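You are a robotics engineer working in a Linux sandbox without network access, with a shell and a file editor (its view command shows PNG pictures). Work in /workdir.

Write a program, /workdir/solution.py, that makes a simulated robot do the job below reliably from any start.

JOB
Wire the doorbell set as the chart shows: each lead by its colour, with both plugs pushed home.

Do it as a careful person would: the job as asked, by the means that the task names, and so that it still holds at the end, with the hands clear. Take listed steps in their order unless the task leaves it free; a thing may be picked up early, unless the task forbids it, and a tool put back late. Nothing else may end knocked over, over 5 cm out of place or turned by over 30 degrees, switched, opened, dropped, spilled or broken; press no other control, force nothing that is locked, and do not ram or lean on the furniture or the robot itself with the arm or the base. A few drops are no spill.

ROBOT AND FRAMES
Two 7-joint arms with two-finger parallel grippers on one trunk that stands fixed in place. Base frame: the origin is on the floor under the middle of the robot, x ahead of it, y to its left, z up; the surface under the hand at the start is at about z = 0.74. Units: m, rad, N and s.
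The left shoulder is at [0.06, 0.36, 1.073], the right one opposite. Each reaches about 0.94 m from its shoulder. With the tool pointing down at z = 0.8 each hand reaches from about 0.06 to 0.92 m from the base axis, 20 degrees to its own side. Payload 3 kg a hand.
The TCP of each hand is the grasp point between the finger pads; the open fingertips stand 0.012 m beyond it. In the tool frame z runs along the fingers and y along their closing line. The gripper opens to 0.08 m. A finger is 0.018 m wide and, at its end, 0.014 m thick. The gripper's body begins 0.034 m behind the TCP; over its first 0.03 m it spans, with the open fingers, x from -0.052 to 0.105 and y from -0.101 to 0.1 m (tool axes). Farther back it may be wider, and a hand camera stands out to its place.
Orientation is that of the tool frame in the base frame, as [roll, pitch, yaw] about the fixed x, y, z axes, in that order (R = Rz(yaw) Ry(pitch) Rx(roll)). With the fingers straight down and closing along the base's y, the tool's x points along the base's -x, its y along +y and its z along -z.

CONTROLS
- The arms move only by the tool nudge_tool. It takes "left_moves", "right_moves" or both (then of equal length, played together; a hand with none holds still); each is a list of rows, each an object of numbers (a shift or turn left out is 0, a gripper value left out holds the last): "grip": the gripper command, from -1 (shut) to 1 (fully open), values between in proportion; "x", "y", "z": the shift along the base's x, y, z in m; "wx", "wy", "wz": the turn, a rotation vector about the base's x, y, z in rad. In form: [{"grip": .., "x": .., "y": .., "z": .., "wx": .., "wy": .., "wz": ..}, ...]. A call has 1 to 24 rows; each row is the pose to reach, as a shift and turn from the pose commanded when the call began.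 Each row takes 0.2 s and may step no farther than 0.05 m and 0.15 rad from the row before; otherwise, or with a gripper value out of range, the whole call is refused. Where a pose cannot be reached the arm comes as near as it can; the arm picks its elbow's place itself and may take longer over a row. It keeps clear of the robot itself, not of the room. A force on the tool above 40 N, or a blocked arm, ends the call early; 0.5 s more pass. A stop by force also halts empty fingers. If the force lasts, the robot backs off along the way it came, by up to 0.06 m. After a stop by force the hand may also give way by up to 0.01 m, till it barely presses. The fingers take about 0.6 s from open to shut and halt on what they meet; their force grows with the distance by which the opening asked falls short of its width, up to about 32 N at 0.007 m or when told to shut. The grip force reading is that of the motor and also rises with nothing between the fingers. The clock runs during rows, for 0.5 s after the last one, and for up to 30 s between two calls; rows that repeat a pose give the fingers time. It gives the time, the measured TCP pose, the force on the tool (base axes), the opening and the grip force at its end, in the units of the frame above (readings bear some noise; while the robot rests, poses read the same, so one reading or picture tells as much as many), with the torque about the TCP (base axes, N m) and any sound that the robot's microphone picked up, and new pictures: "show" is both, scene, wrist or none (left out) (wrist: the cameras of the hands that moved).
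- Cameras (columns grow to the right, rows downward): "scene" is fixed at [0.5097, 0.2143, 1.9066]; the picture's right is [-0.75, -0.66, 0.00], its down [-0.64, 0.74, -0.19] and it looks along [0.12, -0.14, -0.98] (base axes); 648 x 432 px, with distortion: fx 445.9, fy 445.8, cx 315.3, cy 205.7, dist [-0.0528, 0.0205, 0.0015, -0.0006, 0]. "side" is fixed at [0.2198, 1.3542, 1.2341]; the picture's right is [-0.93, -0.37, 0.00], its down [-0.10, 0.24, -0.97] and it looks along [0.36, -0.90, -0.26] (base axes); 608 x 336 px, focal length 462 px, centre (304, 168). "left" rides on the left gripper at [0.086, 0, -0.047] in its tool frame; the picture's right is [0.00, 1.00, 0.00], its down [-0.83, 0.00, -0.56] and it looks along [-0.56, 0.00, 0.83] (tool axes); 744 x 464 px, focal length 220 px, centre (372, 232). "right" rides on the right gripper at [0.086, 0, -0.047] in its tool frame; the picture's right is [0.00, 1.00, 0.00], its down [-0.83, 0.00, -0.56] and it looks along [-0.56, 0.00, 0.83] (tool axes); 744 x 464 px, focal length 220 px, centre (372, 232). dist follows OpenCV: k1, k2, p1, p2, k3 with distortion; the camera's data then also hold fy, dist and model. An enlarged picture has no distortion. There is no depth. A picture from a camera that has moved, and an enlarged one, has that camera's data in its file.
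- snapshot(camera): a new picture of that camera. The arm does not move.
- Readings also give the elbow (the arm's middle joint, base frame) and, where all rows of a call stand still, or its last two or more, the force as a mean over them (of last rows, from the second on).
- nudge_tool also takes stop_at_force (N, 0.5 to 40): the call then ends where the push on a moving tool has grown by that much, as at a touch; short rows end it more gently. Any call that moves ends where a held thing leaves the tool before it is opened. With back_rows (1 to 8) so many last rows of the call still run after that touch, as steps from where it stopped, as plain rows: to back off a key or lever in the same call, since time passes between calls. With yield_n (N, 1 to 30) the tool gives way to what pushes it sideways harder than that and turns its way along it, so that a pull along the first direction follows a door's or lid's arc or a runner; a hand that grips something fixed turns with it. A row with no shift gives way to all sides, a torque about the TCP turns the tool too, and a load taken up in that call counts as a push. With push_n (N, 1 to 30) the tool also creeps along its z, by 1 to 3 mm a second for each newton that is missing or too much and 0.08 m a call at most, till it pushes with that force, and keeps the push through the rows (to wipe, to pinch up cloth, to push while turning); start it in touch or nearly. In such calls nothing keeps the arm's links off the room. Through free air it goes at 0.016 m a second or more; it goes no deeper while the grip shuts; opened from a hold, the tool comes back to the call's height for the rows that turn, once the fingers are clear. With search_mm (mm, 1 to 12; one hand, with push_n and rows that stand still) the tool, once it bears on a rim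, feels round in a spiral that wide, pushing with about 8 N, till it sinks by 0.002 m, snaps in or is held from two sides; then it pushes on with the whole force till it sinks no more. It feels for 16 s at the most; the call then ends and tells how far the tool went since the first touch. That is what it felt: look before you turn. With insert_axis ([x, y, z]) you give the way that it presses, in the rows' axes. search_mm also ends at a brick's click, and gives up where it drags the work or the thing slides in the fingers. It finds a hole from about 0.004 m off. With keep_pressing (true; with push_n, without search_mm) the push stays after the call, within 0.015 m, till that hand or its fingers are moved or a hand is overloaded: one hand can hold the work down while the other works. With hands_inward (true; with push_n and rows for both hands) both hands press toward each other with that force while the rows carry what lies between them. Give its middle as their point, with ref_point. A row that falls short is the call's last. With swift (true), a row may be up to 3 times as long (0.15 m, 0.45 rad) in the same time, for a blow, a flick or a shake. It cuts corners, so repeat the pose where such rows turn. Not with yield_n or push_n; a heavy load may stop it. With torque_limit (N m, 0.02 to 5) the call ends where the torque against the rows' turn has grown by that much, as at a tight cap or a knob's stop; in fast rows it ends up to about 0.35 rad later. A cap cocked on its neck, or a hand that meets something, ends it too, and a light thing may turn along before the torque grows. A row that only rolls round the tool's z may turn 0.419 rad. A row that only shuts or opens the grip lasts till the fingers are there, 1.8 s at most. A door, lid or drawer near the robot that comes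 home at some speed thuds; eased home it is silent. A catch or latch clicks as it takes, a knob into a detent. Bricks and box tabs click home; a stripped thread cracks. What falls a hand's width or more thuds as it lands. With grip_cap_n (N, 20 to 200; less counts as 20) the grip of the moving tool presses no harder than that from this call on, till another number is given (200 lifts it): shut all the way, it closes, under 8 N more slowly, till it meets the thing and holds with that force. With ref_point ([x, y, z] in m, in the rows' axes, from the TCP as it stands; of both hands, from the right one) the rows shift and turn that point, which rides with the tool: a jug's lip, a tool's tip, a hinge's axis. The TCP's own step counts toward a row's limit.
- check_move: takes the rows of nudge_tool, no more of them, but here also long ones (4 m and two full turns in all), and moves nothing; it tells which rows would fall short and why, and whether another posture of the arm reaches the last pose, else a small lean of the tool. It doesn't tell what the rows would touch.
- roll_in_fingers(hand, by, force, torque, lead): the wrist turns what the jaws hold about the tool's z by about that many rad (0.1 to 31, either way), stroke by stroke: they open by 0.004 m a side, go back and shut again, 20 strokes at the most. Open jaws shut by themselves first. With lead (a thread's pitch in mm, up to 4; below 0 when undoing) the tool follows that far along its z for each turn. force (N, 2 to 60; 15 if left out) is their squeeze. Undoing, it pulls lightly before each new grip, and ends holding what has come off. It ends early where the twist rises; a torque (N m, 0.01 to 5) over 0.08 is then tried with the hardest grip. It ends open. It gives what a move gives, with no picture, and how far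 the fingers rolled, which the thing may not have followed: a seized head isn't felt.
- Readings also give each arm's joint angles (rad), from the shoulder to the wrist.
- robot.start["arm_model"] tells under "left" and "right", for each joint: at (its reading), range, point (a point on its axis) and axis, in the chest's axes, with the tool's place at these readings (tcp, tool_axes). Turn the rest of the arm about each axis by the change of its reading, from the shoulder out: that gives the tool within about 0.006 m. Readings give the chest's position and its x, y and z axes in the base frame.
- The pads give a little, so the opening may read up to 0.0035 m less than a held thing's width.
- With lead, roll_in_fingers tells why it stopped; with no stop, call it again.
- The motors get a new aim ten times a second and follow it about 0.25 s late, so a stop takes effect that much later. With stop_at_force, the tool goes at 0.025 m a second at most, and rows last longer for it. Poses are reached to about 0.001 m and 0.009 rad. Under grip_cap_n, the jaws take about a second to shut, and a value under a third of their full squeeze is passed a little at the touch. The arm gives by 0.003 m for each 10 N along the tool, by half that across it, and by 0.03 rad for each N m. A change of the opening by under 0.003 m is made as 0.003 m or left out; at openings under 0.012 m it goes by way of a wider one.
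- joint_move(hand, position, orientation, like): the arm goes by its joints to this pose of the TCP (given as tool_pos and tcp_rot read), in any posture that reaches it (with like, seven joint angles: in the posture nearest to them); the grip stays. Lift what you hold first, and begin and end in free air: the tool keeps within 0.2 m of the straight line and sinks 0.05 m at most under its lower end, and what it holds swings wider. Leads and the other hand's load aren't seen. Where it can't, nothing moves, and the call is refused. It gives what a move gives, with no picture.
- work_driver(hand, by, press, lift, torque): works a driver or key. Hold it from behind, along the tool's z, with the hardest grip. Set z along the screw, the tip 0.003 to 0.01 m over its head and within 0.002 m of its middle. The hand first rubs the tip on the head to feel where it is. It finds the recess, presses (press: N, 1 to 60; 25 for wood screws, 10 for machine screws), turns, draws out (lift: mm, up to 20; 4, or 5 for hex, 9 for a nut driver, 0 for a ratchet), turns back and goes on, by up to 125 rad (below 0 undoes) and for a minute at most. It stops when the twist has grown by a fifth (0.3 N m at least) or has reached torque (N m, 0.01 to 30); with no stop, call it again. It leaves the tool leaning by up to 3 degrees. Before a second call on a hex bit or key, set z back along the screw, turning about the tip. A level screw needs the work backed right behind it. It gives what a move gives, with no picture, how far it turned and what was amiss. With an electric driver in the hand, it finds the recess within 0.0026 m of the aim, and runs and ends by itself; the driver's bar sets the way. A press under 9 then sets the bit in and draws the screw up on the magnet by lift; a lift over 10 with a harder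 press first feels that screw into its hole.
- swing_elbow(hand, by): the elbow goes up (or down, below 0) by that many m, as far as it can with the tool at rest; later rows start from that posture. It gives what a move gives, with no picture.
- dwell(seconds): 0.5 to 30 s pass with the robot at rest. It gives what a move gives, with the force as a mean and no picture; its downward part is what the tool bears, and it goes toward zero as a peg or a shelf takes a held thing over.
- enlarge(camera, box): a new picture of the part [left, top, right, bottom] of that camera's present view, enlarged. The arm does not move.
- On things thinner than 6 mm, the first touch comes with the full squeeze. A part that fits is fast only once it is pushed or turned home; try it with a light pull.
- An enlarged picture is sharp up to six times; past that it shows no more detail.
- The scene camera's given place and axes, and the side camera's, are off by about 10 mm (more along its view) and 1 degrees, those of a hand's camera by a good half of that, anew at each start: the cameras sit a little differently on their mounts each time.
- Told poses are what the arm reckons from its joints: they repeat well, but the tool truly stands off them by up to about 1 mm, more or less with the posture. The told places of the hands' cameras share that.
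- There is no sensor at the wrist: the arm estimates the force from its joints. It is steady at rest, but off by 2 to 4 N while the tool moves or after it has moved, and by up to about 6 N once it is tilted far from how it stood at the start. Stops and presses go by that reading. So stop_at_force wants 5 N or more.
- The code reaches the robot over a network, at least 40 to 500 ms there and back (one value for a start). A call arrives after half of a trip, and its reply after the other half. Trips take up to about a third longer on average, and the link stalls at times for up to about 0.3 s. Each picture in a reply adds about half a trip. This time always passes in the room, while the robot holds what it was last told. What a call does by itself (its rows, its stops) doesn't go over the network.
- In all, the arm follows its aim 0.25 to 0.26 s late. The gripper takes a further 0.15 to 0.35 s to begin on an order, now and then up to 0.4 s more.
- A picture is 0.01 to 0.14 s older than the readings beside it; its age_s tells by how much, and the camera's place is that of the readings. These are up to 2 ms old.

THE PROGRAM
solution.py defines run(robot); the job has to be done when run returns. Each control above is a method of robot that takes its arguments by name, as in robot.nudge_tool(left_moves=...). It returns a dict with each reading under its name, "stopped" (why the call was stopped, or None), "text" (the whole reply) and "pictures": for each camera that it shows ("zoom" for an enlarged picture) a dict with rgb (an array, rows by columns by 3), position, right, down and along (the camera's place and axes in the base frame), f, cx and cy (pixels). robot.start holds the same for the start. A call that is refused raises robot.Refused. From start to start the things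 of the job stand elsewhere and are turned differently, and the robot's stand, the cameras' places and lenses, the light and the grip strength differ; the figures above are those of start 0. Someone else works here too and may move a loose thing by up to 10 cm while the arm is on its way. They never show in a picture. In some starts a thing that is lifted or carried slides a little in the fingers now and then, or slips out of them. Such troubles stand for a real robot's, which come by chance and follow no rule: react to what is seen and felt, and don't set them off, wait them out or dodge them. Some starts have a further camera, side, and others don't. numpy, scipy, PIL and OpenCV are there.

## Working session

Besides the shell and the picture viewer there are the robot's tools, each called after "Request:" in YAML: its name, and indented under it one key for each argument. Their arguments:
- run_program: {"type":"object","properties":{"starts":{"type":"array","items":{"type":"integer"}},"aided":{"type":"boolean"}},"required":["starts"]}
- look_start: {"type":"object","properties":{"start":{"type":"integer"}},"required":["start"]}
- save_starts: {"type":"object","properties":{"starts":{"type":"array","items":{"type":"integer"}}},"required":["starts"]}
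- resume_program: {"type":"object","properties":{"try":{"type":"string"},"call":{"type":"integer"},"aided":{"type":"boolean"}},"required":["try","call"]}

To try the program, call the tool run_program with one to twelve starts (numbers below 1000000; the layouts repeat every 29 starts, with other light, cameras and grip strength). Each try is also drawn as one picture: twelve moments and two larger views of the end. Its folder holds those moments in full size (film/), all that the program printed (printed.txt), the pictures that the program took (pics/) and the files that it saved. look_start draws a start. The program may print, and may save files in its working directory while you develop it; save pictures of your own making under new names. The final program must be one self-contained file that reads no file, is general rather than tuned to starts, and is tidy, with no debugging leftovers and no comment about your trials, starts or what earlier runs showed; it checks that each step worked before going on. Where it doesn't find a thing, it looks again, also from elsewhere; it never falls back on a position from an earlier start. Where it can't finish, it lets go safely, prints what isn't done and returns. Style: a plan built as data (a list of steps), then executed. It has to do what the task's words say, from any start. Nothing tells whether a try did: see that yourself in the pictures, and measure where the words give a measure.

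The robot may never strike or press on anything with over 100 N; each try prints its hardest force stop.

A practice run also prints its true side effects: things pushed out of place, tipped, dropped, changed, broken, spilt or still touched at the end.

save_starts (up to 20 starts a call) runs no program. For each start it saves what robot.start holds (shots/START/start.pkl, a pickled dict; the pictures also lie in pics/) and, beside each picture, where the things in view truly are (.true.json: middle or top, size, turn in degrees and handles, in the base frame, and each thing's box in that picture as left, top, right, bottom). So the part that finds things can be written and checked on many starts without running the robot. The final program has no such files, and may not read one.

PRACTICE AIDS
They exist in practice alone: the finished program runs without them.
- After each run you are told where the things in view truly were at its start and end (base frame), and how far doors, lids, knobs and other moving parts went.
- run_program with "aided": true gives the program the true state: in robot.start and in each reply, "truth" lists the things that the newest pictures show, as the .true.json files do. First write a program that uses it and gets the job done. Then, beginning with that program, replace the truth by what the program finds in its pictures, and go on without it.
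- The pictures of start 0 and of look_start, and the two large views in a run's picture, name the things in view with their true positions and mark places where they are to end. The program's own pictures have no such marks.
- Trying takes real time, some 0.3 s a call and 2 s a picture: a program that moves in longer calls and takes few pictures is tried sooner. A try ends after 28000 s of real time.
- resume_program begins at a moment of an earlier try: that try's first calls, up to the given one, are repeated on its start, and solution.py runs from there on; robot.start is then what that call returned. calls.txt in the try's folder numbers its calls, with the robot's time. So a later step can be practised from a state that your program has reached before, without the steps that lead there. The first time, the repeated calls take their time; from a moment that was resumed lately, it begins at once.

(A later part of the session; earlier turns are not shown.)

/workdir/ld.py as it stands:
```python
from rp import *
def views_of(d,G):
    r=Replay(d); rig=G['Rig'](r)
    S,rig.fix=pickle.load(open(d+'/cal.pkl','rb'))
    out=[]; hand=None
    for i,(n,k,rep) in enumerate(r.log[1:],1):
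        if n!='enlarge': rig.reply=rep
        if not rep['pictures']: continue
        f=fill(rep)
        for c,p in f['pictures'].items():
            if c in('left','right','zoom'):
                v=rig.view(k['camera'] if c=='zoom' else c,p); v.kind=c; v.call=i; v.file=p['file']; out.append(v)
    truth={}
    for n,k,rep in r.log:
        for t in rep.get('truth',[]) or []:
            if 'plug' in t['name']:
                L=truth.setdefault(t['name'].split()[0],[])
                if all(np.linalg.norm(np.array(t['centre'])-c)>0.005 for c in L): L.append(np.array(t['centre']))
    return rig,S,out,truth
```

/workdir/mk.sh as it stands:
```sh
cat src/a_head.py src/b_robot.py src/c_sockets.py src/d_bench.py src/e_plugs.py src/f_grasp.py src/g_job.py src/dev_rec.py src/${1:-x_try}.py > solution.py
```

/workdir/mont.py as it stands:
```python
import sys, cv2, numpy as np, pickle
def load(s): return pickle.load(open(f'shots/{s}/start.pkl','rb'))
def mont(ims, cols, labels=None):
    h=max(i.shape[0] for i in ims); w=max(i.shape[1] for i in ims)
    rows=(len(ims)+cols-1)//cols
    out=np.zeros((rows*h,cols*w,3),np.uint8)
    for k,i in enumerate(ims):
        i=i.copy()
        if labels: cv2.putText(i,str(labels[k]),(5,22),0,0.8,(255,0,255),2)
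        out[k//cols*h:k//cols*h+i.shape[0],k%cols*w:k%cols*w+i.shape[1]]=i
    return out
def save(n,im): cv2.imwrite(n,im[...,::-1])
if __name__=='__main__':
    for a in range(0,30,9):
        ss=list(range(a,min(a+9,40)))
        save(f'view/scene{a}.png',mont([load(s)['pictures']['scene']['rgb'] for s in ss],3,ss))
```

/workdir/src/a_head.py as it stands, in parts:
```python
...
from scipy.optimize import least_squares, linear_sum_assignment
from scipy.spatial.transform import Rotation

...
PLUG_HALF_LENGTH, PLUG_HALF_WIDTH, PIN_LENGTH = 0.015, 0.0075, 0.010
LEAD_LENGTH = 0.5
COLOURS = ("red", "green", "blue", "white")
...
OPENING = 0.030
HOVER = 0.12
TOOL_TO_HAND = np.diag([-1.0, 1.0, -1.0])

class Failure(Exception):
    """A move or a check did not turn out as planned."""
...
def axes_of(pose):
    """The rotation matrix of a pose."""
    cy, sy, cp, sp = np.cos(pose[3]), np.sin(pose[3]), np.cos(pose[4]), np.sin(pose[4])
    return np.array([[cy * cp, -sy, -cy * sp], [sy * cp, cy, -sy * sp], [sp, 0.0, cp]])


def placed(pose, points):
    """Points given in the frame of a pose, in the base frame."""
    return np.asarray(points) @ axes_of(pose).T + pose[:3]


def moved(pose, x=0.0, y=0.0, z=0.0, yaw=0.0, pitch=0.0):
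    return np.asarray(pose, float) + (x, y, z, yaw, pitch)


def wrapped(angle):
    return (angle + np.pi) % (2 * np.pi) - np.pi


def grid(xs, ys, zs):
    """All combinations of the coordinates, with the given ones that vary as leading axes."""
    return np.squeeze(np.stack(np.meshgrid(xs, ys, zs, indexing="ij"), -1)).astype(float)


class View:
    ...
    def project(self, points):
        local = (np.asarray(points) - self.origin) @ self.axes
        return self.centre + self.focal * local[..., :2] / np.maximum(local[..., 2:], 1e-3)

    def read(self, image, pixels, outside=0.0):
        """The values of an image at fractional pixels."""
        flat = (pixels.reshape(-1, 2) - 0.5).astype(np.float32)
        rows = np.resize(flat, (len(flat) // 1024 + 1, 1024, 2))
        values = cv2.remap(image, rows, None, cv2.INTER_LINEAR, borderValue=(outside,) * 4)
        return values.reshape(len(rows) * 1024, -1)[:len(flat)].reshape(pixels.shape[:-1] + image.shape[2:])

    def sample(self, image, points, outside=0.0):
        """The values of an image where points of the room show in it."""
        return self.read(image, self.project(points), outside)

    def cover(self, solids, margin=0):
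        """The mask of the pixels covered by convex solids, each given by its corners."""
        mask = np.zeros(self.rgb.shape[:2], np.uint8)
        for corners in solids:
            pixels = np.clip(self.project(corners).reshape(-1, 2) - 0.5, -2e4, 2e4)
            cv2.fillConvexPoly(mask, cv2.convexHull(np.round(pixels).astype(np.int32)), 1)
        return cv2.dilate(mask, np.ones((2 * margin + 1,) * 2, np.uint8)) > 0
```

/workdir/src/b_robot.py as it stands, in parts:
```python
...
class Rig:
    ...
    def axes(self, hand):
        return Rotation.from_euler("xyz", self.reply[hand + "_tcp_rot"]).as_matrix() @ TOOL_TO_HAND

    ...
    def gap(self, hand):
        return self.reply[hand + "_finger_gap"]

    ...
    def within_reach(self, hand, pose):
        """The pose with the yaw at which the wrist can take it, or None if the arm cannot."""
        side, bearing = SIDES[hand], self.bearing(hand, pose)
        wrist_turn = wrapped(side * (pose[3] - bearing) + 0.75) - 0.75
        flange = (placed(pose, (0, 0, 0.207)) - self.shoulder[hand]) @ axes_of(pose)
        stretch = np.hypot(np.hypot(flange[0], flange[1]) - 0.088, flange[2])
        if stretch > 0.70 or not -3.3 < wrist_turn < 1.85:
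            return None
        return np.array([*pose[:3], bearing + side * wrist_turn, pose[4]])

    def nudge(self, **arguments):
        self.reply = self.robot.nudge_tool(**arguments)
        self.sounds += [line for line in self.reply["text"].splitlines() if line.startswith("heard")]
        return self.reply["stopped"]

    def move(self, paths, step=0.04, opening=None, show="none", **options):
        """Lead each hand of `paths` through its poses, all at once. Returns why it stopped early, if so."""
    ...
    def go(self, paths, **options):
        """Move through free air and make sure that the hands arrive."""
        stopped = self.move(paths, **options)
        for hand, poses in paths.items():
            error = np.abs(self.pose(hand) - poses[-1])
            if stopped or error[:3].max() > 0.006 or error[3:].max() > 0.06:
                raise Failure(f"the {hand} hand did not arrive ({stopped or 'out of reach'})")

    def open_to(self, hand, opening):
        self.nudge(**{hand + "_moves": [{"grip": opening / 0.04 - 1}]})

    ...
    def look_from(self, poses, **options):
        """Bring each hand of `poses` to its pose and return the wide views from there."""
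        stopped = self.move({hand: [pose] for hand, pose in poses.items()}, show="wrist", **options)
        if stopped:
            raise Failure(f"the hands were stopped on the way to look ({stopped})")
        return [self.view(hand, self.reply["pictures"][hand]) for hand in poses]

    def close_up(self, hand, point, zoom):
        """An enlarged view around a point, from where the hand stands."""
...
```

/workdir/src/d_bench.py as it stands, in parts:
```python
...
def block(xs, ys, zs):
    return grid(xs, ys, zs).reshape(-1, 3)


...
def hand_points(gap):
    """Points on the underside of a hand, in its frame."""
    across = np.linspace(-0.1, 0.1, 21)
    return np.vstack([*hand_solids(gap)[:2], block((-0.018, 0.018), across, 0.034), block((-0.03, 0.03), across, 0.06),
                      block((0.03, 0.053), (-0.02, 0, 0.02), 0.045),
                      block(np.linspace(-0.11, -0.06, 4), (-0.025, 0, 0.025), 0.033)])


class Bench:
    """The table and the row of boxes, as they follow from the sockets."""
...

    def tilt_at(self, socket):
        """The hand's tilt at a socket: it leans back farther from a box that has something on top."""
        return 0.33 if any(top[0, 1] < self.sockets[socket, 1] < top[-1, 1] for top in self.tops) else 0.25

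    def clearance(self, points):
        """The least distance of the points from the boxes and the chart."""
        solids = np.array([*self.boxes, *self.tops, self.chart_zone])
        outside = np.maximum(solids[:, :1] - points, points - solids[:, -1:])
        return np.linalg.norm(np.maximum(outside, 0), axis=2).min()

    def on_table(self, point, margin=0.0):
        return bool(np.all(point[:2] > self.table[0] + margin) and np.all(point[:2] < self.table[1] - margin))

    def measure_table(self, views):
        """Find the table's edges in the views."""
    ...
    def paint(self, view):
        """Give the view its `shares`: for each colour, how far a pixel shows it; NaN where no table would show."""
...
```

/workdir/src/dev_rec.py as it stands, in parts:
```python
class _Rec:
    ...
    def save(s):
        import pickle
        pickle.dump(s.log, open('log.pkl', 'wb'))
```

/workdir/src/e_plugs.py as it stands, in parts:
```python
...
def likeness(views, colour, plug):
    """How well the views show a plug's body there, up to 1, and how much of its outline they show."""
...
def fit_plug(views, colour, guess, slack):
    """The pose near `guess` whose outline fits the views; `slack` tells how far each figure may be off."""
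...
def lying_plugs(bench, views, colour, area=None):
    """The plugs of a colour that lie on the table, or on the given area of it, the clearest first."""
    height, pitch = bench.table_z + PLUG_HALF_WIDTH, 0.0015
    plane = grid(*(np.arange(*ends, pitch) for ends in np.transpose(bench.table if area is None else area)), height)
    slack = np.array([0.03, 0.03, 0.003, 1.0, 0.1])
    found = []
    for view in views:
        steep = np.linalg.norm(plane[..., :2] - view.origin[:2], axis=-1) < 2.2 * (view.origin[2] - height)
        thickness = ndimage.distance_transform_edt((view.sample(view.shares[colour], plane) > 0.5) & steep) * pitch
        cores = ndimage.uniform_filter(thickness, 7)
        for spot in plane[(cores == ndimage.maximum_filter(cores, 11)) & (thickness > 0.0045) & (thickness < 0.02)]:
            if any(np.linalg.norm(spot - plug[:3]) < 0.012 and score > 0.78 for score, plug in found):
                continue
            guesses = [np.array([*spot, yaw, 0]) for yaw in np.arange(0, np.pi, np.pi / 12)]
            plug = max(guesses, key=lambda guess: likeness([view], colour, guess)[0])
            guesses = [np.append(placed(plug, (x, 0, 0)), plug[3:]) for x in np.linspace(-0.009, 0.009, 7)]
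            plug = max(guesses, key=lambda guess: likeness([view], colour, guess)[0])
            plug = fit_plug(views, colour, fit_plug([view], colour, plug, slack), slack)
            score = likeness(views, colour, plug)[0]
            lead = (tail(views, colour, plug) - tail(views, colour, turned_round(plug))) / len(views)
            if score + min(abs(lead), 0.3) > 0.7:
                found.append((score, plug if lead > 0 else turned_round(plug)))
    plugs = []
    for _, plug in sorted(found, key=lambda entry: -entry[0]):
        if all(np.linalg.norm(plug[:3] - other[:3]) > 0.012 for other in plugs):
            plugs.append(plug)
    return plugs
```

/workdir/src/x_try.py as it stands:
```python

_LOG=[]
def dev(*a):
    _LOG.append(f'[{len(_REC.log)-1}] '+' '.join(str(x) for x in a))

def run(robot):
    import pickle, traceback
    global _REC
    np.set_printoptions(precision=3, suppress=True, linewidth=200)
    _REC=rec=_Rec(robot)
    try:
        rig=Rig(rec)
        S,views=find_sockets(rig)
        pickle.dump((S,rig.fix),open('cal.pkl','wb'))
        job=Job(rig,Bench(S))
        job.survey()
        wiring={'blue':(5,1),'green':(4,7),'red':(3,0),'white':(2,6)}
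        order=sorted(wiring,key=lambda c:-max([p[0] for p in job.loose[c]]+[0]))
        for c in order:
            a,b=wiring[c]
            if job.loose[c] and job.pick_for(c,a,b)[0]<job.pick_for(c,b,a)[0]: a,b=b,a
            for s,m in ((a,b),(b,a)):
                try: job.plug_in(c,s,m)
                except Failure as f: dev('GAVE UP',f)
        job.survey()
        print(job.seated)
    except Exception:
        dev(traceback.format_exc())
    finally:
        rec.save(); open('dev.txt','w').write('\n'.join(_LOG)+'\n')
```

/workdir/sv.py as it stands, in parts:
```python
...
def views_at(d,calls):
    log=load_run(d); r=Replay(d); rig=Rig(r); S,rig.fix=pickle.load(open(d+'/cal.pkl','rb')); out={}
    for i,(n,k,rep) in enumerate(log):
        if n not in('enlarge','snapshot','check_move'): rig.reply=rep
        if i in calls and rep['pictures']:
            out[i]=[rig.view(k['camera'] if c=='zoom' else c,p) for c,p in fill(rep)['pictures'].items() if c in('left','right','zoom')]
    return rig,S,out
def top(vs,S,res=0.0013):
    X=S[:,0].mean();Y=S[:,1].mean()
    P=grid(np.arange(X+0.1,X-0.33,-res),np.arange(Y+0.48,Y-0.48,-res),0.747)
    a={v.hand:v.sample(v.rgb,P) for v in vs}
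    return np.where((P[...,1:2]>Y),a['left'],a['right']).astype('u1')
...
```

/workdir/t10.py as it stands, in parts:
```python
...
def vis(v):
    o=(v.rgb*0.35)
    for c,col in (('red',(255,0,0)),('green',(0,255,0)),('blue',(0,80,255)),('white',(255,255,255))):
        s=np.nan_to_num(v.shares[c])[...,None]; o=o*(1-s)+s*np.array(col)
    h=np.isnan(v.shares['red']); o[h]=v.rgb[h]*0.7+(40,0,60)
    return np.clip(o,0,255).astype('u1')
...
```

View /workdir/view/b.png

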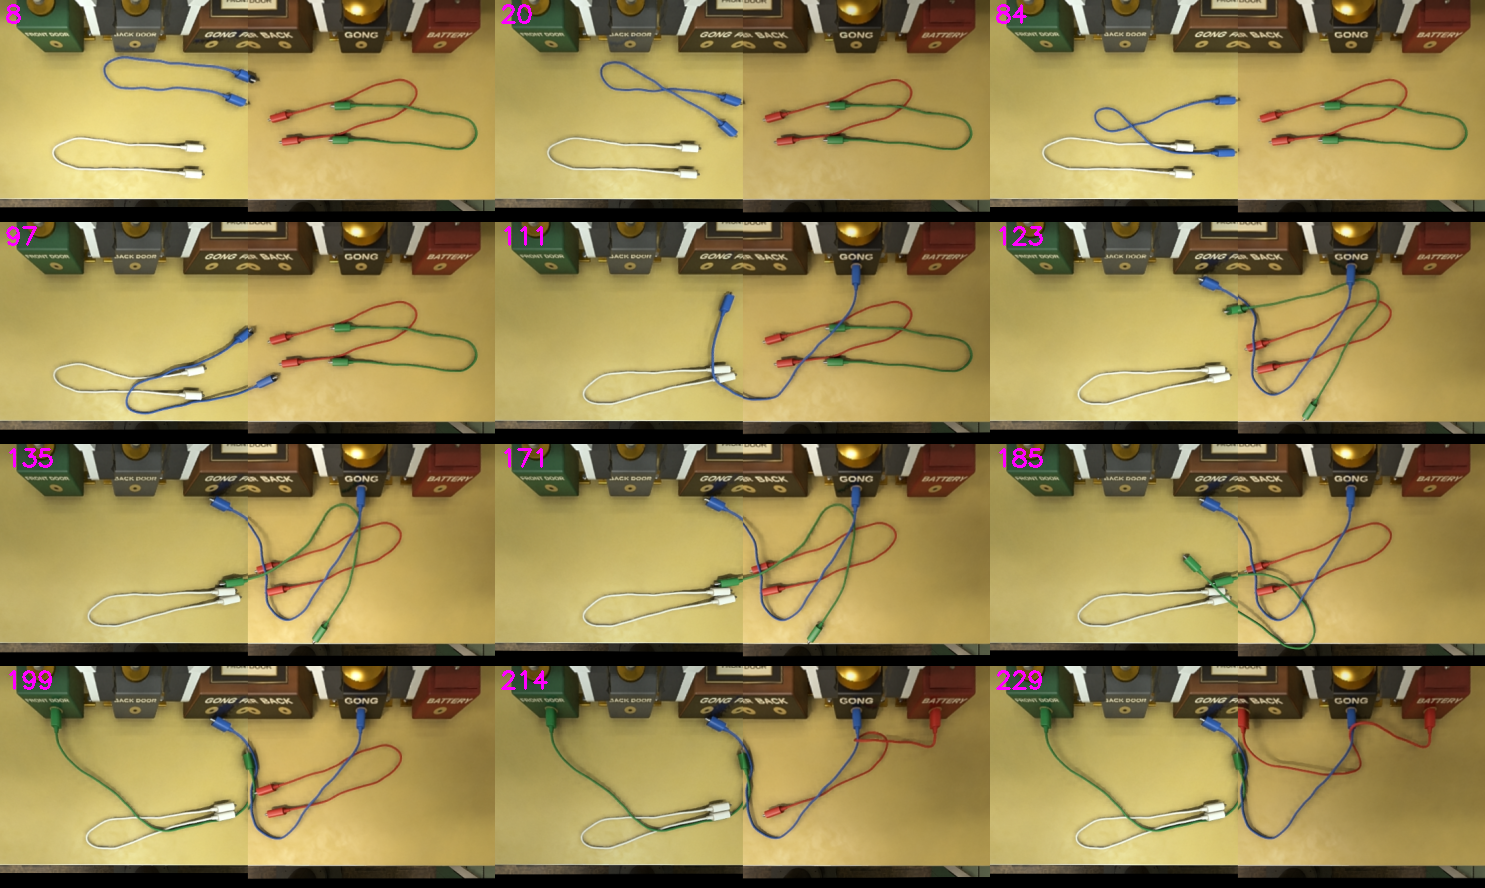

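```bash
cd /workdir && cat > t14.py <<'EOF'
from sv import *
import t10
d='runs/009_start4'
rig,S,out=views_at(d,[8,23,25]); B=Bench(S); B.measure_table(out[8]); print(B.table)
ims=[]
for i in (23,25):
    v=B.paint(out[i][0]); print(v.hand_pose); ims+=[v.rgb.astype('u1')[::-2,::-2],t10.vis(v)[::-2,::-2]]
save('view/a.png',mont(ims,4))
EOF
python3 t14.py
```

```text
[[ 0.4 -0.8]
 [ 0.9  0.6]]
[ 0.5 -0.1  0.9 -2.3  0.1]
[ 0.5 -0.1  0.8 -2.3  0.2]
```

View /workdir/view/a.png

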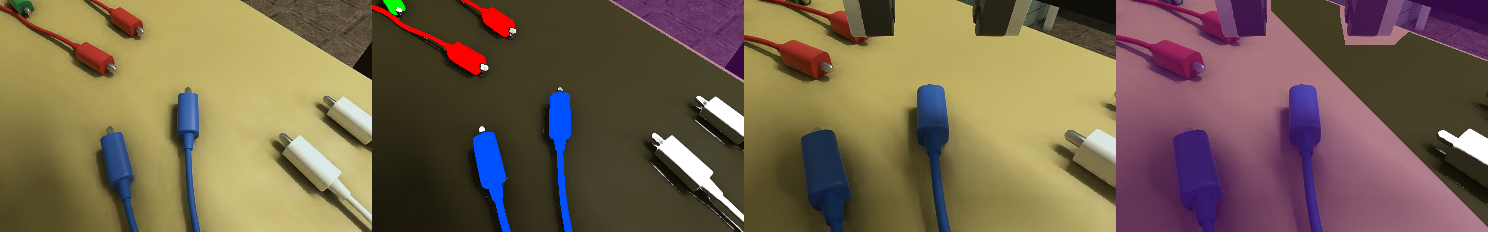

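```bash
cd /workdir && python3 - <<'EOF'
s=open('src/a_head.py').read()
s=s.replace("""            pixels = np.clip(self.project(corners).reshape(-1, 2) - 0.5, -2e4, 2e4)
            cv2.fillConvexPoly(mask, cv2.convexHull(np.round(pixels).astype(np.int32)), 1)
""","""            depth = (corners - self.origin) @ self.axes[:, 2] - 0.02
            cuts = [corners[i] + (corners[j] - corners[i]) * depth[i] / (depth[i] - depth[j])
                    for i in np.flatnonzero(depth > 0) for j in np.flatnonzero(depth <= 0)]
            if depth.max() > 0:
                pixels = self.project(np.vstack([corners[depth > 0], *cuts])) - 0.5
                cv2.fillConvexPoly(mask, cv2.convexHull(np.round(pixels).astype(np.int32)), 1)
""")
s=s.replace("from scipy.spatial.transform","from scipy.sparse.csgraph import dijkstra\nfrom scipy.spatial import cKDTree\nfrom scipy.spatial.transform").replace("HOVER = 0.12\n","")
open('src/a_head.py','w').write(s)

s=open('src/b_robot.py').read()
a=s.index('    def go('); b=s.index('    def open_to')
s=s[:a]+'''    def go(self, hand, pose, **options):
        """Move through free air and make sure that the hand arrives."""
        for _ in range(2):
            stopped = self.move({hand: [pose]}, **options)
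            error = np.abs(self.pose(hand) - pose)
            if error[:3].max() < 0.003 and error[3:].max() < 0.04:
                return
            if stopped:
                break
        raise Failure(f"the {hand} hand did not arrive")

'''+s[b:]
s=s.replace("not -3.3 < wrist_turn < 1.85","not -3.45 < wrist_turn < 1.9")
open('src/b_robot.py','w').write(s)

s=open('src/d_bench.py').read()
a=s.index('    def tilt_at'); b=s.index('    def clearance')
s=s[:a]+'''    def has_top(self, socket):
        return any(top[0, 1] < self.sockets[socket, 1] < top[-1, 1] for top in self.tops)

    def plane(self, pitch, height, area=None):
        """A grid of points at a height above the table, or above an area of it."""
        return grid(*(np.arange(*ends, pitch) for ends in np.transpose(self.table if area is None else area)),
                    self.table_z + height)

    def above_boxes(self, poses):
        """The poses of a hand, raised until the way through them is clear of the boxes."""
        for _ in range(25):
            way = np.linspace(poses[0], poses[-1], 1 + 14 * (len(poses) - 1))
            if all(self.clearance(placed(pose, hand_points(OPENING))) > 0.012 for pose in way):
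                break
            poses = [moved(pose, z=0.005) for pose in poses]
        return poses

'''+s[b:]
open('src/d_bench.py','w').write(s)

s=open('src/e_plugs.py').read()
s=s.replace("""    height, pitch = bench.table_z + PLUG_HALF_WIDTH, 0.0015
    plane = grid(*(np.arange(*ends, pitch) for ends in np.transpose(bench.table if area is None else area)), height)
""","""    pitch = 0.0015
    plane = bench.plane(pitch, PLUG_HALF_WIDTH, area)
""").replace("2.2 * (view.origin[2] - height)","2.2 * (view.origin[2] - bench.table_z)")
s+='''class Layout:
    """Where the leads lie on the table, as a set of views shows them."""

    PITCH = 0.002

    def __init__(self, bench, views):
        self.plane = bench.plane(self.PITCH, 0.003)
        self.masks = {}
        for colour in COLOURS:
            shares = np.array([view.sample(view.shares[colour], self.plane, np.nan) for view in views])
            distance = np.array([np.linalg.norm(self.plane - view.origin, axis=-1) for view in views])
            self.masks[colour] = np.choose(np.argmin(distance + np.isnan(shares), axis=0), shares) > 0.4

    def distance_from(self, colours):
        """A function that gives the distance of places from the leads of these colours."""
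        distance = ndimage.distance_transform_edt(~np.any([self.masks[colour] for colour in colours], axis=0))

        def at(points):
            cells = (points - self.plane[0, 0])[:, :2].T / self.PITCH
            return ndimage.map_coordinates(distance, cells, order=0, mode="nearest") * self.PITCH
        return at

    def follow(self, colour, start):
        """The points of a lead, and the way to each along the lead from near `start`; short gaps are bridged."""
        parts, _ = ndimage.label(self.masks[colour], np.ones((3, 3)))
        cells = np.nonzero(self.masks[colour] & (np.bincount(parts.ravel())[parts] > 25))
        points = self.plane[cells]
        if not len(points):
            raise Failure(f"the {colour} lead is not to be seen")
        tree = cKDTree(points)
        links = tree.sparse_distance_matrix(tree, 0.025, output_type="coo_matrix")
        links.data += 6 * np.maximum(links.data - 0.01, 0)
        return points, dijkstra(links, indices=tree.query(start[:3])[1])

    def far_end(self, colour, start):
        """A pose for the place where a lead is last seen when followed from `start`."""
        points, way = self.follow(colour, start)
        way[np.isinf(way)] = 0
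        end = points[np.argmax(way)]
        heading = end - points[way > way.max() - 0.04].mean(0)
        return np.array([*end[:2], end[2] + PLUG_HALF_WIDTH - 0.003, np.arctan2(heading[1], heading[0]), 0])

    def handles(self, colour, plug):
        """Places behind a plug where its cable runs by itself: the way there, the place, the cable's direction."""
        points, way = self.follow(colour, plug)
        for reach in np.arange(0.045, 0.26, 0.015):
            stretch = points[np.abs(way - reach) < 0.004]
            if len(stretch):
                near = points[np.linalg.norm(points - stretch[0], axis=1) < 0.014, :2]
                spread, directions = np.linalg.eigh(np.cov(near.T) if len(near) > 5 else np.eye(2))
                if spread[0] < 0.003 ** 2 and spread[1] > 0.005 ** 2:
                    yield reach, near.mean(0), np.arctan2(directions[1, 1], directions[0, 1])


'''
open('src/e_plugs.py','w').write(s)
EOF
cat > src/f_grasp.py <<'EOF'
# ---------------------------------------------------------------- planning grasps

#        the width held, the opening beforehand, the least and most gap of a good hold, the tips' height
WAYS = {"sides": (0.015, 0.030, 0.0115, 0.0162, 0.0043),
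        "ends": (0.030, 0.045, 0.0100, 0.0400, 0.0100),
        "cable": (0.004, 0.024, 0.0012, 0.0060, 0.0008)}


class Grasp:
    """A way to hold a lying plug: `place` and `turn` are those of the fingertips in the plug's frame."""

    def __init__(self, hand, way, place, turn, tilt, cost=0.0):
        self.hand, self.way, self.place, self.turn, self.tilt, self.cost = hand, way, place, turn, tilt, cost
        self.width, self.opening, self.least_gap, self.most_gap, self.tip_height = WAYS[way]
        self.kind = (hand, way, round(place[0], 2), round(turn, 1))

    def pose_at(self, plug):
        """The hand's pose when it holds the plug in this way."""
        pose = np.array([0, 0, 0, plug[3] + self.turn, self.tilt + plug[4] * np.cos(self.turn)])
        lowest = 0.012 * np.cos(self.tilt) + (0.004 if self.way == "ends" else 0.009) * abs(np.sin(self.tilt))
        corner = np.sign(self.tilt) * 0.012 * max(abs(self.tilt) - 0.25, 0)
        pose[:3] = placed(plug, (*self.place, self.tip_height + lowest - PLUG_HALF_WIDTH))
        pose[:2] -= (axes_of(pose) @ (-corner, 0, -0.008))[:2]
        return pose

    def footprints(self, plug):
        """Points under the open fingertips and on their way as they close."""
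        across = np.linspace(self.width / 2 + 0.004, self.opening / 2 + 0.014, 5)
        return placed(self.pose_at(plug), block((-0.009, -0.003, 0.003, 0.009), np.append(across, -across), -0.012))


def fitting_grasps(bench, socket):
    """The grasps from which a plug can be pushed into the socket, the camera behind the plug or ahead of it."""
    tilts = (0.33, -0.62) if bench.has_top(socket) else (0.25, -0.35)
    return [Grasp(hand, "sides", (along, 0), turn, tilt, 0.2 * turn + 100 * abs(along + 0.005))
            for hand in SIDES for turn, tilt in zip((0, np.pi), tilts) for along in (-0.005, -0.009)]


def shifting_grasps(plug, handles):
    """The grasps that serve to lay a plug elsewhere."""
    for hand in SIDES:
        for turn, tilt, along in itertools.product((0, np.pi), (0.2, 0.0, -0.2, 0.35), (0, -0.008, 0.008)):
            yield Grasp(hand, "sides", (along, 0), turn, tilt, abs(tilt - 0.1) + 40 * abs(along))
        for side, skew, tilt in itertools.product((-1, 1), (0, -0.2, 0.2, -0.4, 0.4), (0.0, 0.15, 0.3, 0.45)):
            yield Grasp(hand, "ends", (0, 0), side * np.pi / 2 + skew, tilt, 1 + 2 * tilt + 4 * abs(skew))
        for (reach, place, yaw), turn, tilt in itertools.product(handles, (0, np.pi), (0.0, 0.2, -0.2)):
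            local = (place - plug[:2]) @ axes_of(plug)[:2, :2]
            yield Grasp(hand, "cable", local, yaw + turn - plug[3], tilt, 1.5 + 15 * reach + 2 * abs(tilt))


def crowding(points, plugs, room):
    """How deep the points come into the room around the plugs, in m."""
    depth = 0.0
    for plug in plugs:
        local = np.abs((points - plug[:3]) @ axes_of(plug))
        depth += max(0.0, room - np.linalg.norm(np.maximum(local - (0.022, 0.0075, 0.0075), 0), axis=1).min())
    return depth


class Planner:
    """Chooses how to get one plug to its socket.

    `others` are all other plugs, `anchor` is the lead's seated plug, if any, and `spent` holds the
    costs added to the ways and kinds of grasp that were tried in vain.
    """

    def __init__(self, rig, bench, layout, colour, socket, others, anchor, spent):
        self.rig, self.bench, self.layout, self.colour, self.socket = rig, bench, layout, colour, socket
        self.others, self.anchor, self.spent = others, anchor, spent
        self.room = layout.distance_from([other for other in COLOURS if other != colour])
        self.fitting = [grasp for grasp in fitting_grasps(bench, socket)
                        if rig.within_reach(grasp.hand, grasp.pose_at(bench.seat(socket))) is not None]

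    def hindrance(self, grasp, plug, goal):
        """The cost of having the hand at the plug on the way to a goal; infinite where it cannot be there."""
        pose, end = (self.rig.within_reach(grasp.hand, grasp.pose_at(place)) for place in (plug, goal))
        if pose is None or end is None:
            return np.inf
        points = placed(pose, hand_points(grasp.opening))
        room = self.bench.clearance(points)
        if room < 0.005:
            return np.inf
        prints = grasp.footprints(plug)
        on_cables = np.mean(self.room(prints) < 0.002)
        covered = grasp.way != "cable" and self.room(placed(plug, block(grasp.place[0] + np.linspace(-0.01, 0.01, 5), 0, 0))).min() < 0.005
        return (100 * max(0.0, 0.012 - room) + 2500 * crowding(np.vstack([points, prints]), self.others, 0.003)
                + (25 if grasp.way == "cable" else 3) * on_cables + 5 * covered + 4 * (abs(end[3] - pose[3]) > 3.3))

    def effort(self, grasp, plug, goal):
        return grasp.cost + self.spent.get(grasp.way, 0) + self.spent.get(grasp.kind, 0) + self.hindrance(grasp, plug, goal)

    def spots(self, plug):
        """Places to lay the plug, each with a cost: free, well before the boxes, and reached by pulling the lead."""
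        bench, trail = self.bench, placed(plug, (-0.12, 0, 0))
        for x, y, turn in block(bench.face_x - np.arange(0.13, 0.22, 0.02), bench.middle_y + np.arange(-0.45, 0.46, 0.025),
                                np.linspace(-1.2, 1.2, 7)):
            spot = np.array([x, y, bench.table_z + PLUG_HALF_WIDTH, plug[3] + turn, 0])
            rear, pull = placed(spot, (-0.04, 0, 0)), spot[:2] - trail[:2]
            if bench.on_table(rear, 0.04) and (self.anchor is None or np.linalg.norm(rear - self.anchor[:3]) < 0.7 * LEAD_LENGTH):
                around = placed(spot, block((-0.04, -0.02, 0, 0.02), (-0.018, 0, 0.018), 0))
                yield (200 * np.maximum(0.02 - self.room(around), 0).mean() + 100 * crowding(around, self.others, 0.035)
                       + 2 * np.linalg.norm((spot - plug)[:2]) + 30 * max(0.0, 0.035 - np.linalg.norm((spot - plug)[:2]))
                       + 2 * abs(y - bench.sockets[self.socket, 1]) + 15 * max(0.0, 0.13 - np.linalg.norm(pull))
                       + abs(wrapped(spot[3] - np.arctan2(pull[1], pull[0]))) + 0.4 * abs(turn)), spot

    def choose(self, plug):
        """The cost, the grasp, and the spot to lay the plug on; None for that if it goes straight to its socket."""
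        seat = self.bench.seat(self.socket)
        best = min(((self.effort(grasp, plug, seat) + abs(plug[1] - self.rig.shoulder[grasp.hand][1]), grasp, None)
                    for grasp in self.fitting), key=lambda option: option[0])
        if best[0] < 4:
            return best
        handles = list(self.layout.handles(self.colour, plug))
        shifts = sorted(((self.effort(grasp, plug, plug), grasp) for grasp in shifting_grasps(plug, handles)),
                        key=lambda entry: entry[0])
        for cost, spot in sorted(self.spots(plug), key=lambda entry: entry[0]):
            if 2 + cost + shifts[0][0] >= best[0]:
                break
            cost += 2 + sum(min(1.5, *(self.hindrance(grasp, moved(spot, x=0.005, yaw=swing), seat) for grasp in self.fitting[::2]))
                            * weight for swing, weight in ((0, 3), (-0.5, 1), (0.5, 1)))
            for effort, grasp in shifts[:60]:
                if cost + effort >= best[0]:
                    break
                best = min(best, (cost + effort + self.hindrance(grasp, spot, plug), grasp, spot), key=lambda option: option[0])
        return best


EOF
cat > src/g_job.py <<'EOF'
# ---------------------------------------------------------------- handling the plugs

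class Job:
    """What is known of the leads, and the things that the hands do with them."""

    def __init__(self, rig, bench):
        self.rig, self.bench = rig, bench
        self.seated = {}
        self.loose = {}
        self.layout = None
        self.surveyed = None

    def survey(self):
        """Look at the whole table with both hands and note the loose plugs, unless nothing has been done since."""
        rig, bench = self.rig, self.bench
        if self.surveyed is rig.reply:
            return
        views = rig.look_from({hand: (bench.face_x - 0.082, bench.middle_y + side * 0.22, bench.table_z + 0.2, 0, -0.3)
                               for hand, side in SIDES.items()}, opening=OPENING)
        if self.layout is None:
            bench.measure_table(views)
        self.layout = Layout(bench, [bench.paint(view) for view in views])
        self.loose = {colour: self.loose_in(views, colour) for colour in COLOURS}
        self.surveyed = rig.reply

    def loose_in(self, views, colour, area=None):
        seats = [self.bench.seat(socket) for socket, held in self.seated.items() if held == colour]
        plugs = [plug for plug in lying_plugs(self.bench, views, colour, area)
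                 if all(np.linalg.norm((plug - seat)[:2]) > 0.015 for seat in seats)]
        return plugs[:2 - len(seats)]

    def planner(self, colour, plug, socket, mate, spent):
        plugs = [*itertools.chain(*self.loose.values()), *map(self.bench.seat, self.seated)]
        others = [other for other in plugs if other is not plug]
        anchor = self.bench.seat(mate) if mate in self.seated else None
        return Planner(self.rig, self.bench, self.layout, colour, socket, others, anchor, spent)

    def reachable(self, hand, pose):
        pose = self.rig.within_reach(hand, pose)
        if pose is None:
            raise Failure(f"the {hand} hand cannot reach there")
        return pose

    def hover(self, grasp, plug, height, pitch):
        """Bring the hand over its grasp, and the other hand out of the way."""
        rig, bench, hand = self.rig, self.bench, grasp.hand
        pose = self.reachable(hand, grasp.pose_at(plug))
        paths = {other: [(bench.face_x - 0.3, bench.middle_y + side * 0.45, bench.table_z + 0.31, 0, 0)]
                 for other, side in SIDES.items() if other != hand and rig.pose(other)[2] < bench.table_z + 0.3}
        paths[hand] = bench.above_boxes([moved(pose, z=height, pitch=pitch - pose[4])])
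        rig.move(paths, opening=grasp.opening)

    def glance(self, grasp, colour, plug):
        """Look at the plug from high above it; returns the view and the plug as it shows there."""
        self.hover(grasp, plug, 0.12, min(grasp.tilt, 0))
        view = self.bench.paint(self.rig.close_up(grasp.hand, plug[:3], 2.5))
        near = self.loose_in([view], colour, plug[:2] + [[-0.045], [0.045]])
        if not near:
            raise Failure(f"the {colour} plug does not show where it was")
        return view, min(near, key=lambda seen: np.linalg.norm((seen - plug)[:2]))

    def measure(self, grasp, colour, plug, view):
        """Come down over the plug and measure it from there and from the first view."""
        self.hover(grasp, plug, 0.05, 0.25 if grasp.tilt >= 0 else 0.1)
        views = [view, self.bench.paint(self.rig.close_up(grasp.hand, plug[:3], 2.5))]
        plug = fit_plug(views, colour, plug, np.array([0.01, 0.01, 0.006, 0.5, 0.2]))
        dev('close', plug, [round(float(likeness([view], colour, plug)[0]), 2) for view in views])
        if min(likeness([view], colour, plug)[0] for view in views) < 0.4:
            raise Failure(f"the {colour} plug was not seen clearly")
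        flat = self.bench.table_z + PLUG_HALF_WIDTH
        if plug[2] < flat + 0.002 and abs(plug[4]) < 0.13:
            plug = fit_plug(views, colour, np.array([*plug[:2], flat, plug[3], 0]), np.array([0.01, 0.01, 1e-5, 0.5, 1e-4]))
        return plug

    def approach(self, colour, plug, planner):
        """Choose a grasp and bring the hand over it, choosing anew where a closer look shows the plug otherwise."""
        for _ in range(3):
            cost, grasp, spot = planner.choose(plug)
            if np.isinf(cost):
                raise Failure(f"no hand can get at the {colour} plug")
            dev(f'# {colour} {planner.socket} t={self.rig.reply["time_s"]:.0f}', plug[[0,1,3]], f'{cost:.1f}', grasp.kind, grasp.tilt, None if spot is None else spot[[0,1,3]])
            if grasp.way == "cable":
                self.hover(grasp, plug, 0.12, grasp.tilt)
                return grasp, spot, plug
            view, seen = self.glance(grasp, colour, plug)
            alike = np.linalg.norm((seen - plug)[:2]) < 0.012 and abs(wrapped(seen[3] - plug[3])) < 0.3
            plug = seen
            if alike and np.isfinite(planner.hindrance(grasp, plug, plug)):
                return grasp, spot, self.measure(grasp, colour, plug, view)
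        raise Failure(f"the {colour} plug could not be made out")

    def take_hold(self, grasp, plug):
        rig, hand = self.rig, grasp.hand
        pose = self.reachable(hand, grasp.pose_at(plug))
        if rig.pose(hand)[2] > pose[2] + 0.06:
            rig.move({hand: [moved(pose, z=rig.pose(hand)[2] - pose[2])]})
        rig.go(hand, moved(pose, z=0.024))
        stopped = rig.move({hand: [pose]}, step=0.005, stop_at_force=9)
        short = rig.pose(hand)[2] - pose[2]
        if short > 0.0035:
            raise Failure(f"the fingers met something on their way down {short:.4f}")
        if short > 0.0015:
            grasp.tip_height += short
        rig.nudge(**{hand + "_moves": [{"grip": -1}]})
        dev('shut', bool(stopped), round(short, 4), rig.gap(hand), rig.reply[hand + '_gripper_force'], rig.reply[hand + '_wrist_force'])
        self.check_hold(grasp)

    def check_hold(self, grasp):
        if not grasp.least_gap < self.rig.gap(grasp.hand) < grasp.most_gap:
            raise Failure(f"the plug is not squarely between the fingers {self.rig.gap(grasp.hand)}")

    def carry(self, grasp, goal, height):
        """Lift the plug, take it round clear of the boxes, and bring it to a height above its goal."""
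        rig, bench, hand = self.rig, self.bench, grasp.hand
        start, end = rig.pose(hand), self.reachable(hand, grasp.pose_at(goal))
        level = bench.table_z + min(0.14, 0.07 + 0.5 * np.linalg.norm((end - start)[:2]))
        path = bench.above_boxes([moved(start, z=level - start[2]), moved(end, z=min(level, bench.table_z + 0.1) - end[2])])
        stopped = rig.move({hand: [*path, moved(end, z=height)]}, step=0.018)
        dev('carried', stopped, rig.gap(hand), rig.reply[hand + '_wrist_force'], rig.sounds)
        self.check_hold(grasp)
        if stopped:
            raise Failure(f"the lead is caught ({stopped})")

    def lay_down(self, grasp, spot):
        self.carry(grasp, spot, 0.018)
        end = self.reachable(grasp.hand, grasp.pose_at(spot))
        self.rig.move({grasp.hand: [moved(end, z=0.002 if grasp.way == "cable" else 0.0005)]}, step=0.005, stop_at_force=6)
        self.let_go(grasp.hand)

    def let_go(self, hand):
        """Open the fingers and rise straight up."""
        rig = self.rig
        if rig.reply[hand + "_gripper_force"] > 5:
            rig.open_to(hand, max(0.024, rig.gap(hand) + 0.015))
        pose, level = rig.pose(hand), self.bench.table_z + 0.14
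        if pose[2] < level - 0.01:
            rig.move({hand: [moved(pose, z=level - pose[2])]}, step=0.02)

    def give_up_hold(self, hand):
        """Put down whatever the hand has lifted, well before the boxes, and let go."""
        rig, bench = self.rig, self.bench
        pose = rig.pose(hand)
        if rig.reply[hand + "_gripper_force"] > 5 and rig.gap(hand) > 0.001 and pose[2] > bench.table_z + 0.034:
            pose[0] = min(pose[0], bench.face_x - 0.14)
            rig.move({hand: [pose, moved(pose, z=bench.table_z + 0.022 - pose[2])]}, step=0.005, stop_at_force=10)
        self.let_go(hand)

    def push_home(self, grasp, socket):
        """Push the held plug into the socket until it snaps in, feeling for the hole if need be."""
        rig, hand = self.rig, grasp.hand
        home = self.reachable(hand, grasp.pose_at(self.bench.seat(socket)))
        rig.sounds.clear()
        rig.move({hand: [moved(home, x=-0.025)]}, step=0.005, stop_at_force=12)
        rig.close_up(hand, self.bench.seat(socket)[:3] - (0.025, 0, 0), 4)
        stopped = rig.move({hand: [moved(home, x=0.011)]}, step=0.003, stop_at_force=24)
        dev('push', bool(stopped), rig.sounds, ((rig.pose(hand) - home) * 1e3).round(1), rig.reply[hand + '_wrist_force'])
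        if not any("snap" in sound for sound in rig.sounds):
            rig.nudge(**{hand + "_moves": [{}] * 10}, push_n=20, search_mm=5, insert_axis=[1, 0, 0])
            dev('search', rig.reply['stopped'], rig.sounds, (rig.pose(hand) - home) * 1e3, rig.reply[hand + '_wrist_force'])
        if not any("snap" in sound for sound in rig.sounds):
            raise Failure("the plug did not snap in")
        rig.sounds.clear()

    def ends(self, colour, sockets):
        """The lead's loose ends by the socket that each is to go to, so that the lead gets no kink."""
        bench, plugs = self.bench, list(self.loose[colour])
        free = [socket for socket in sorted(sockets) if socket not in self.seated]
        known = plugs + [bench.seat(socket) for socket in sockets if socket in self.seated]
        while len(plugs) < len(free):
            plugs.append(self.layout.far_end(colour, known[-1] if known else bench.seat(free[0])))
            known.append(plugs[-1])
        heading = sum(axes_of(plug)[:, 0] for plug in plugs)
        left = np.cross((0, 0, 1), heading) if np.linalg.norm(heading) > 1 else np.array([0, 1, 0])
        return dict(zip(free, sorted(plugs, key=lambda plug: plug[:3] @ left)))

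    def wire(self, colour, sockets):
        """Put both plugs of a lead into its sockets, laying a plug down in a better place first where need be."""
        spent, expected = {socket: {} for socket in sockets}, {}
        for _ in range(12):
            if all(socket in self.seated for socket in sockets):
                return
            socket = grasp = None
            try:
                self.survey()
                ends = self.ends(colour, sockets)
                if len(ends) == len(expected) == 2:
                    swapped = dict(zip(ends, list(ends.values())[::-1]))
                    ends = min(ends, swapped, key=lambda way: sum(np.linalg.norm((way[s] - expected[s])[:2]) for s in way))
                expected = dict(ends)
                planners = {}
                for end, plug in ends.items():
                    unseen = {} if any(plug is seen for seen in self.loose[colour]) else {"sides": np.inf, "ends": np.inf}
                    planners[end] = self.planner(colour, plug, end, sum(sockets) - end, spent[end] | unseen)
                socket = min(ends, key=lambda end: planners[end].choose(ends[end])[0] + 5 * ends[end][0]) if len(ends) > 1 else [*ends][0]
                grasp, spot, plug = self.approach(colour, ends[socket], planners[socket])
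                self.take_hold(grasp, plug)
                if spot is None:
                    self.carry(grasp, moved(self.bench.seat(socket), x=-0.03), 0.02)
                    self.push_home(grasp, socket)
                    self.seated[socket] = colour
                    self.let_go(grasp.hand)
                else:
                    self.lay_down(grasp, spot)
                    expected[socket], spent[socket] = spot, {}
            except Failure as failure:
                dev('FAIL', failure)
                if socket is not None:
                    tried = (grasp.kind, grasp.way) if grasp else ("sides", "ends")
                    for key in tried:
                        spent[socket][key] = spent[socket].get(key, 0) + (2 if key != "cable" else 0.5)
                for hand in SIDES:
                    self.give_up_hold(hand)
                self.surveyed = None
        if not all(socket in self.seated for socket in sockets):
            raise Failure(f"the {colour} lead is not in both of its sockets")

    def in_order(self, wiring):
        """The colours in an order in which finished leads come to lie over few loose plugs."""
        order = []
        while len(order) < len(wiring):
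            def covered(colour):
                low, high = np.sort(self.bench.sockets[list(wiring[colour]), 1])
                ys = np.array([plug[1] for other in wiring if other not in (*order, colour) for plug in self.loose[other]])
                return np.clip(np.minimum(ys - low, high - ys) / 0.08 + 0.5, 0, 1).sum()
            order.append(min((colour for colour in wiring if colour not in order), key=covered))
        return order


EOF
python3 - <<'EOF'
s=open('/workdir/src/x_try.py').read()
a=s.index("        order=sorted"); b=s.index("        job.survey()\n        print")
s=s[:a]+"""        order=job.in_order(wiring); dev(order)
        for c in order:
            try: job.wire(c,wiring[c])
            except Failure as f: dev('GAVE UP',f)
"""+s[b:]
s=s.replace("print(job.seated)","print(len(job.seated),'seated')")
open('/workdir/src/x_try.py','w').write(s)
EOF
cat > t12.py <<'EOF'
from sv import *
import glob,time
np.set_printoptions(precision=3, suppress=True, linewidth=200)
G=src('a_head','b_robot','c_sockets','d_bench','e_plugs','f_grasp','g_job'); globals().update(G)
wiring={'blue':(5,1),'green':(4,7),'red':(3,0),'white':(2,6)}
def show(d,call,seated={},cols=wiring):
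    rig,S,out=views_at(d,[call]); rig.__class__=Rig
    for v in out[call]: v.__class__=View
    B=Bench(S); J=Job(rig,B); J.seated=seated
    rig.look_from=lambda *a,**kw:out[call]
    J.survey(); print(d,call,round(B.face_x,3),round(B.middle_y,3),J.in_order(wiring))
    for c in cols:
        for s,p in J.ends(c,wiring[c]).items():
            t=time.time(); seen=any(p is q for q in J.loose[c])
            cost,g,spot=J.planner(c,p,s,sum(wiring[c])-s,{} if seen else {'sides':np.inf,'ends':np.inf}).choose(p)
            print('  ',c,s,seen,p[[0,1,3]],round(cost,1),g.hand,g.way,np.round(g.place,3),round(g.turn,1),g.tilt,None if spot is None else spot[[0,1,3]],round(time.time()-t,1))
if __name__=='__main__':
    show('runs/008_start0',10); show('runs/009_start4',8)
    show('runs/009_start16',90,{5:'blue',1:'blue',0:'red'},['red','green'])
    show('runs/009_start4',229,{1:'blue',7:'green',0:'red',3:'red'},['blue','green','white'])
EOF
python3 t12.py
```

```text
Traceback (most recent call last):
  File "/workdir/t12.py", line 18, in <module>
    show('runs/008_start0',10); show('runs/009_start4',8)
    ~~~~^^^^^^^^^^^^^^^^^^^^^^
  File "/workdir/t12.py", line 8, in show
    for v in out[call]: v.__class__=View
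             ~~~^^^^^^
KeyError: 10
```

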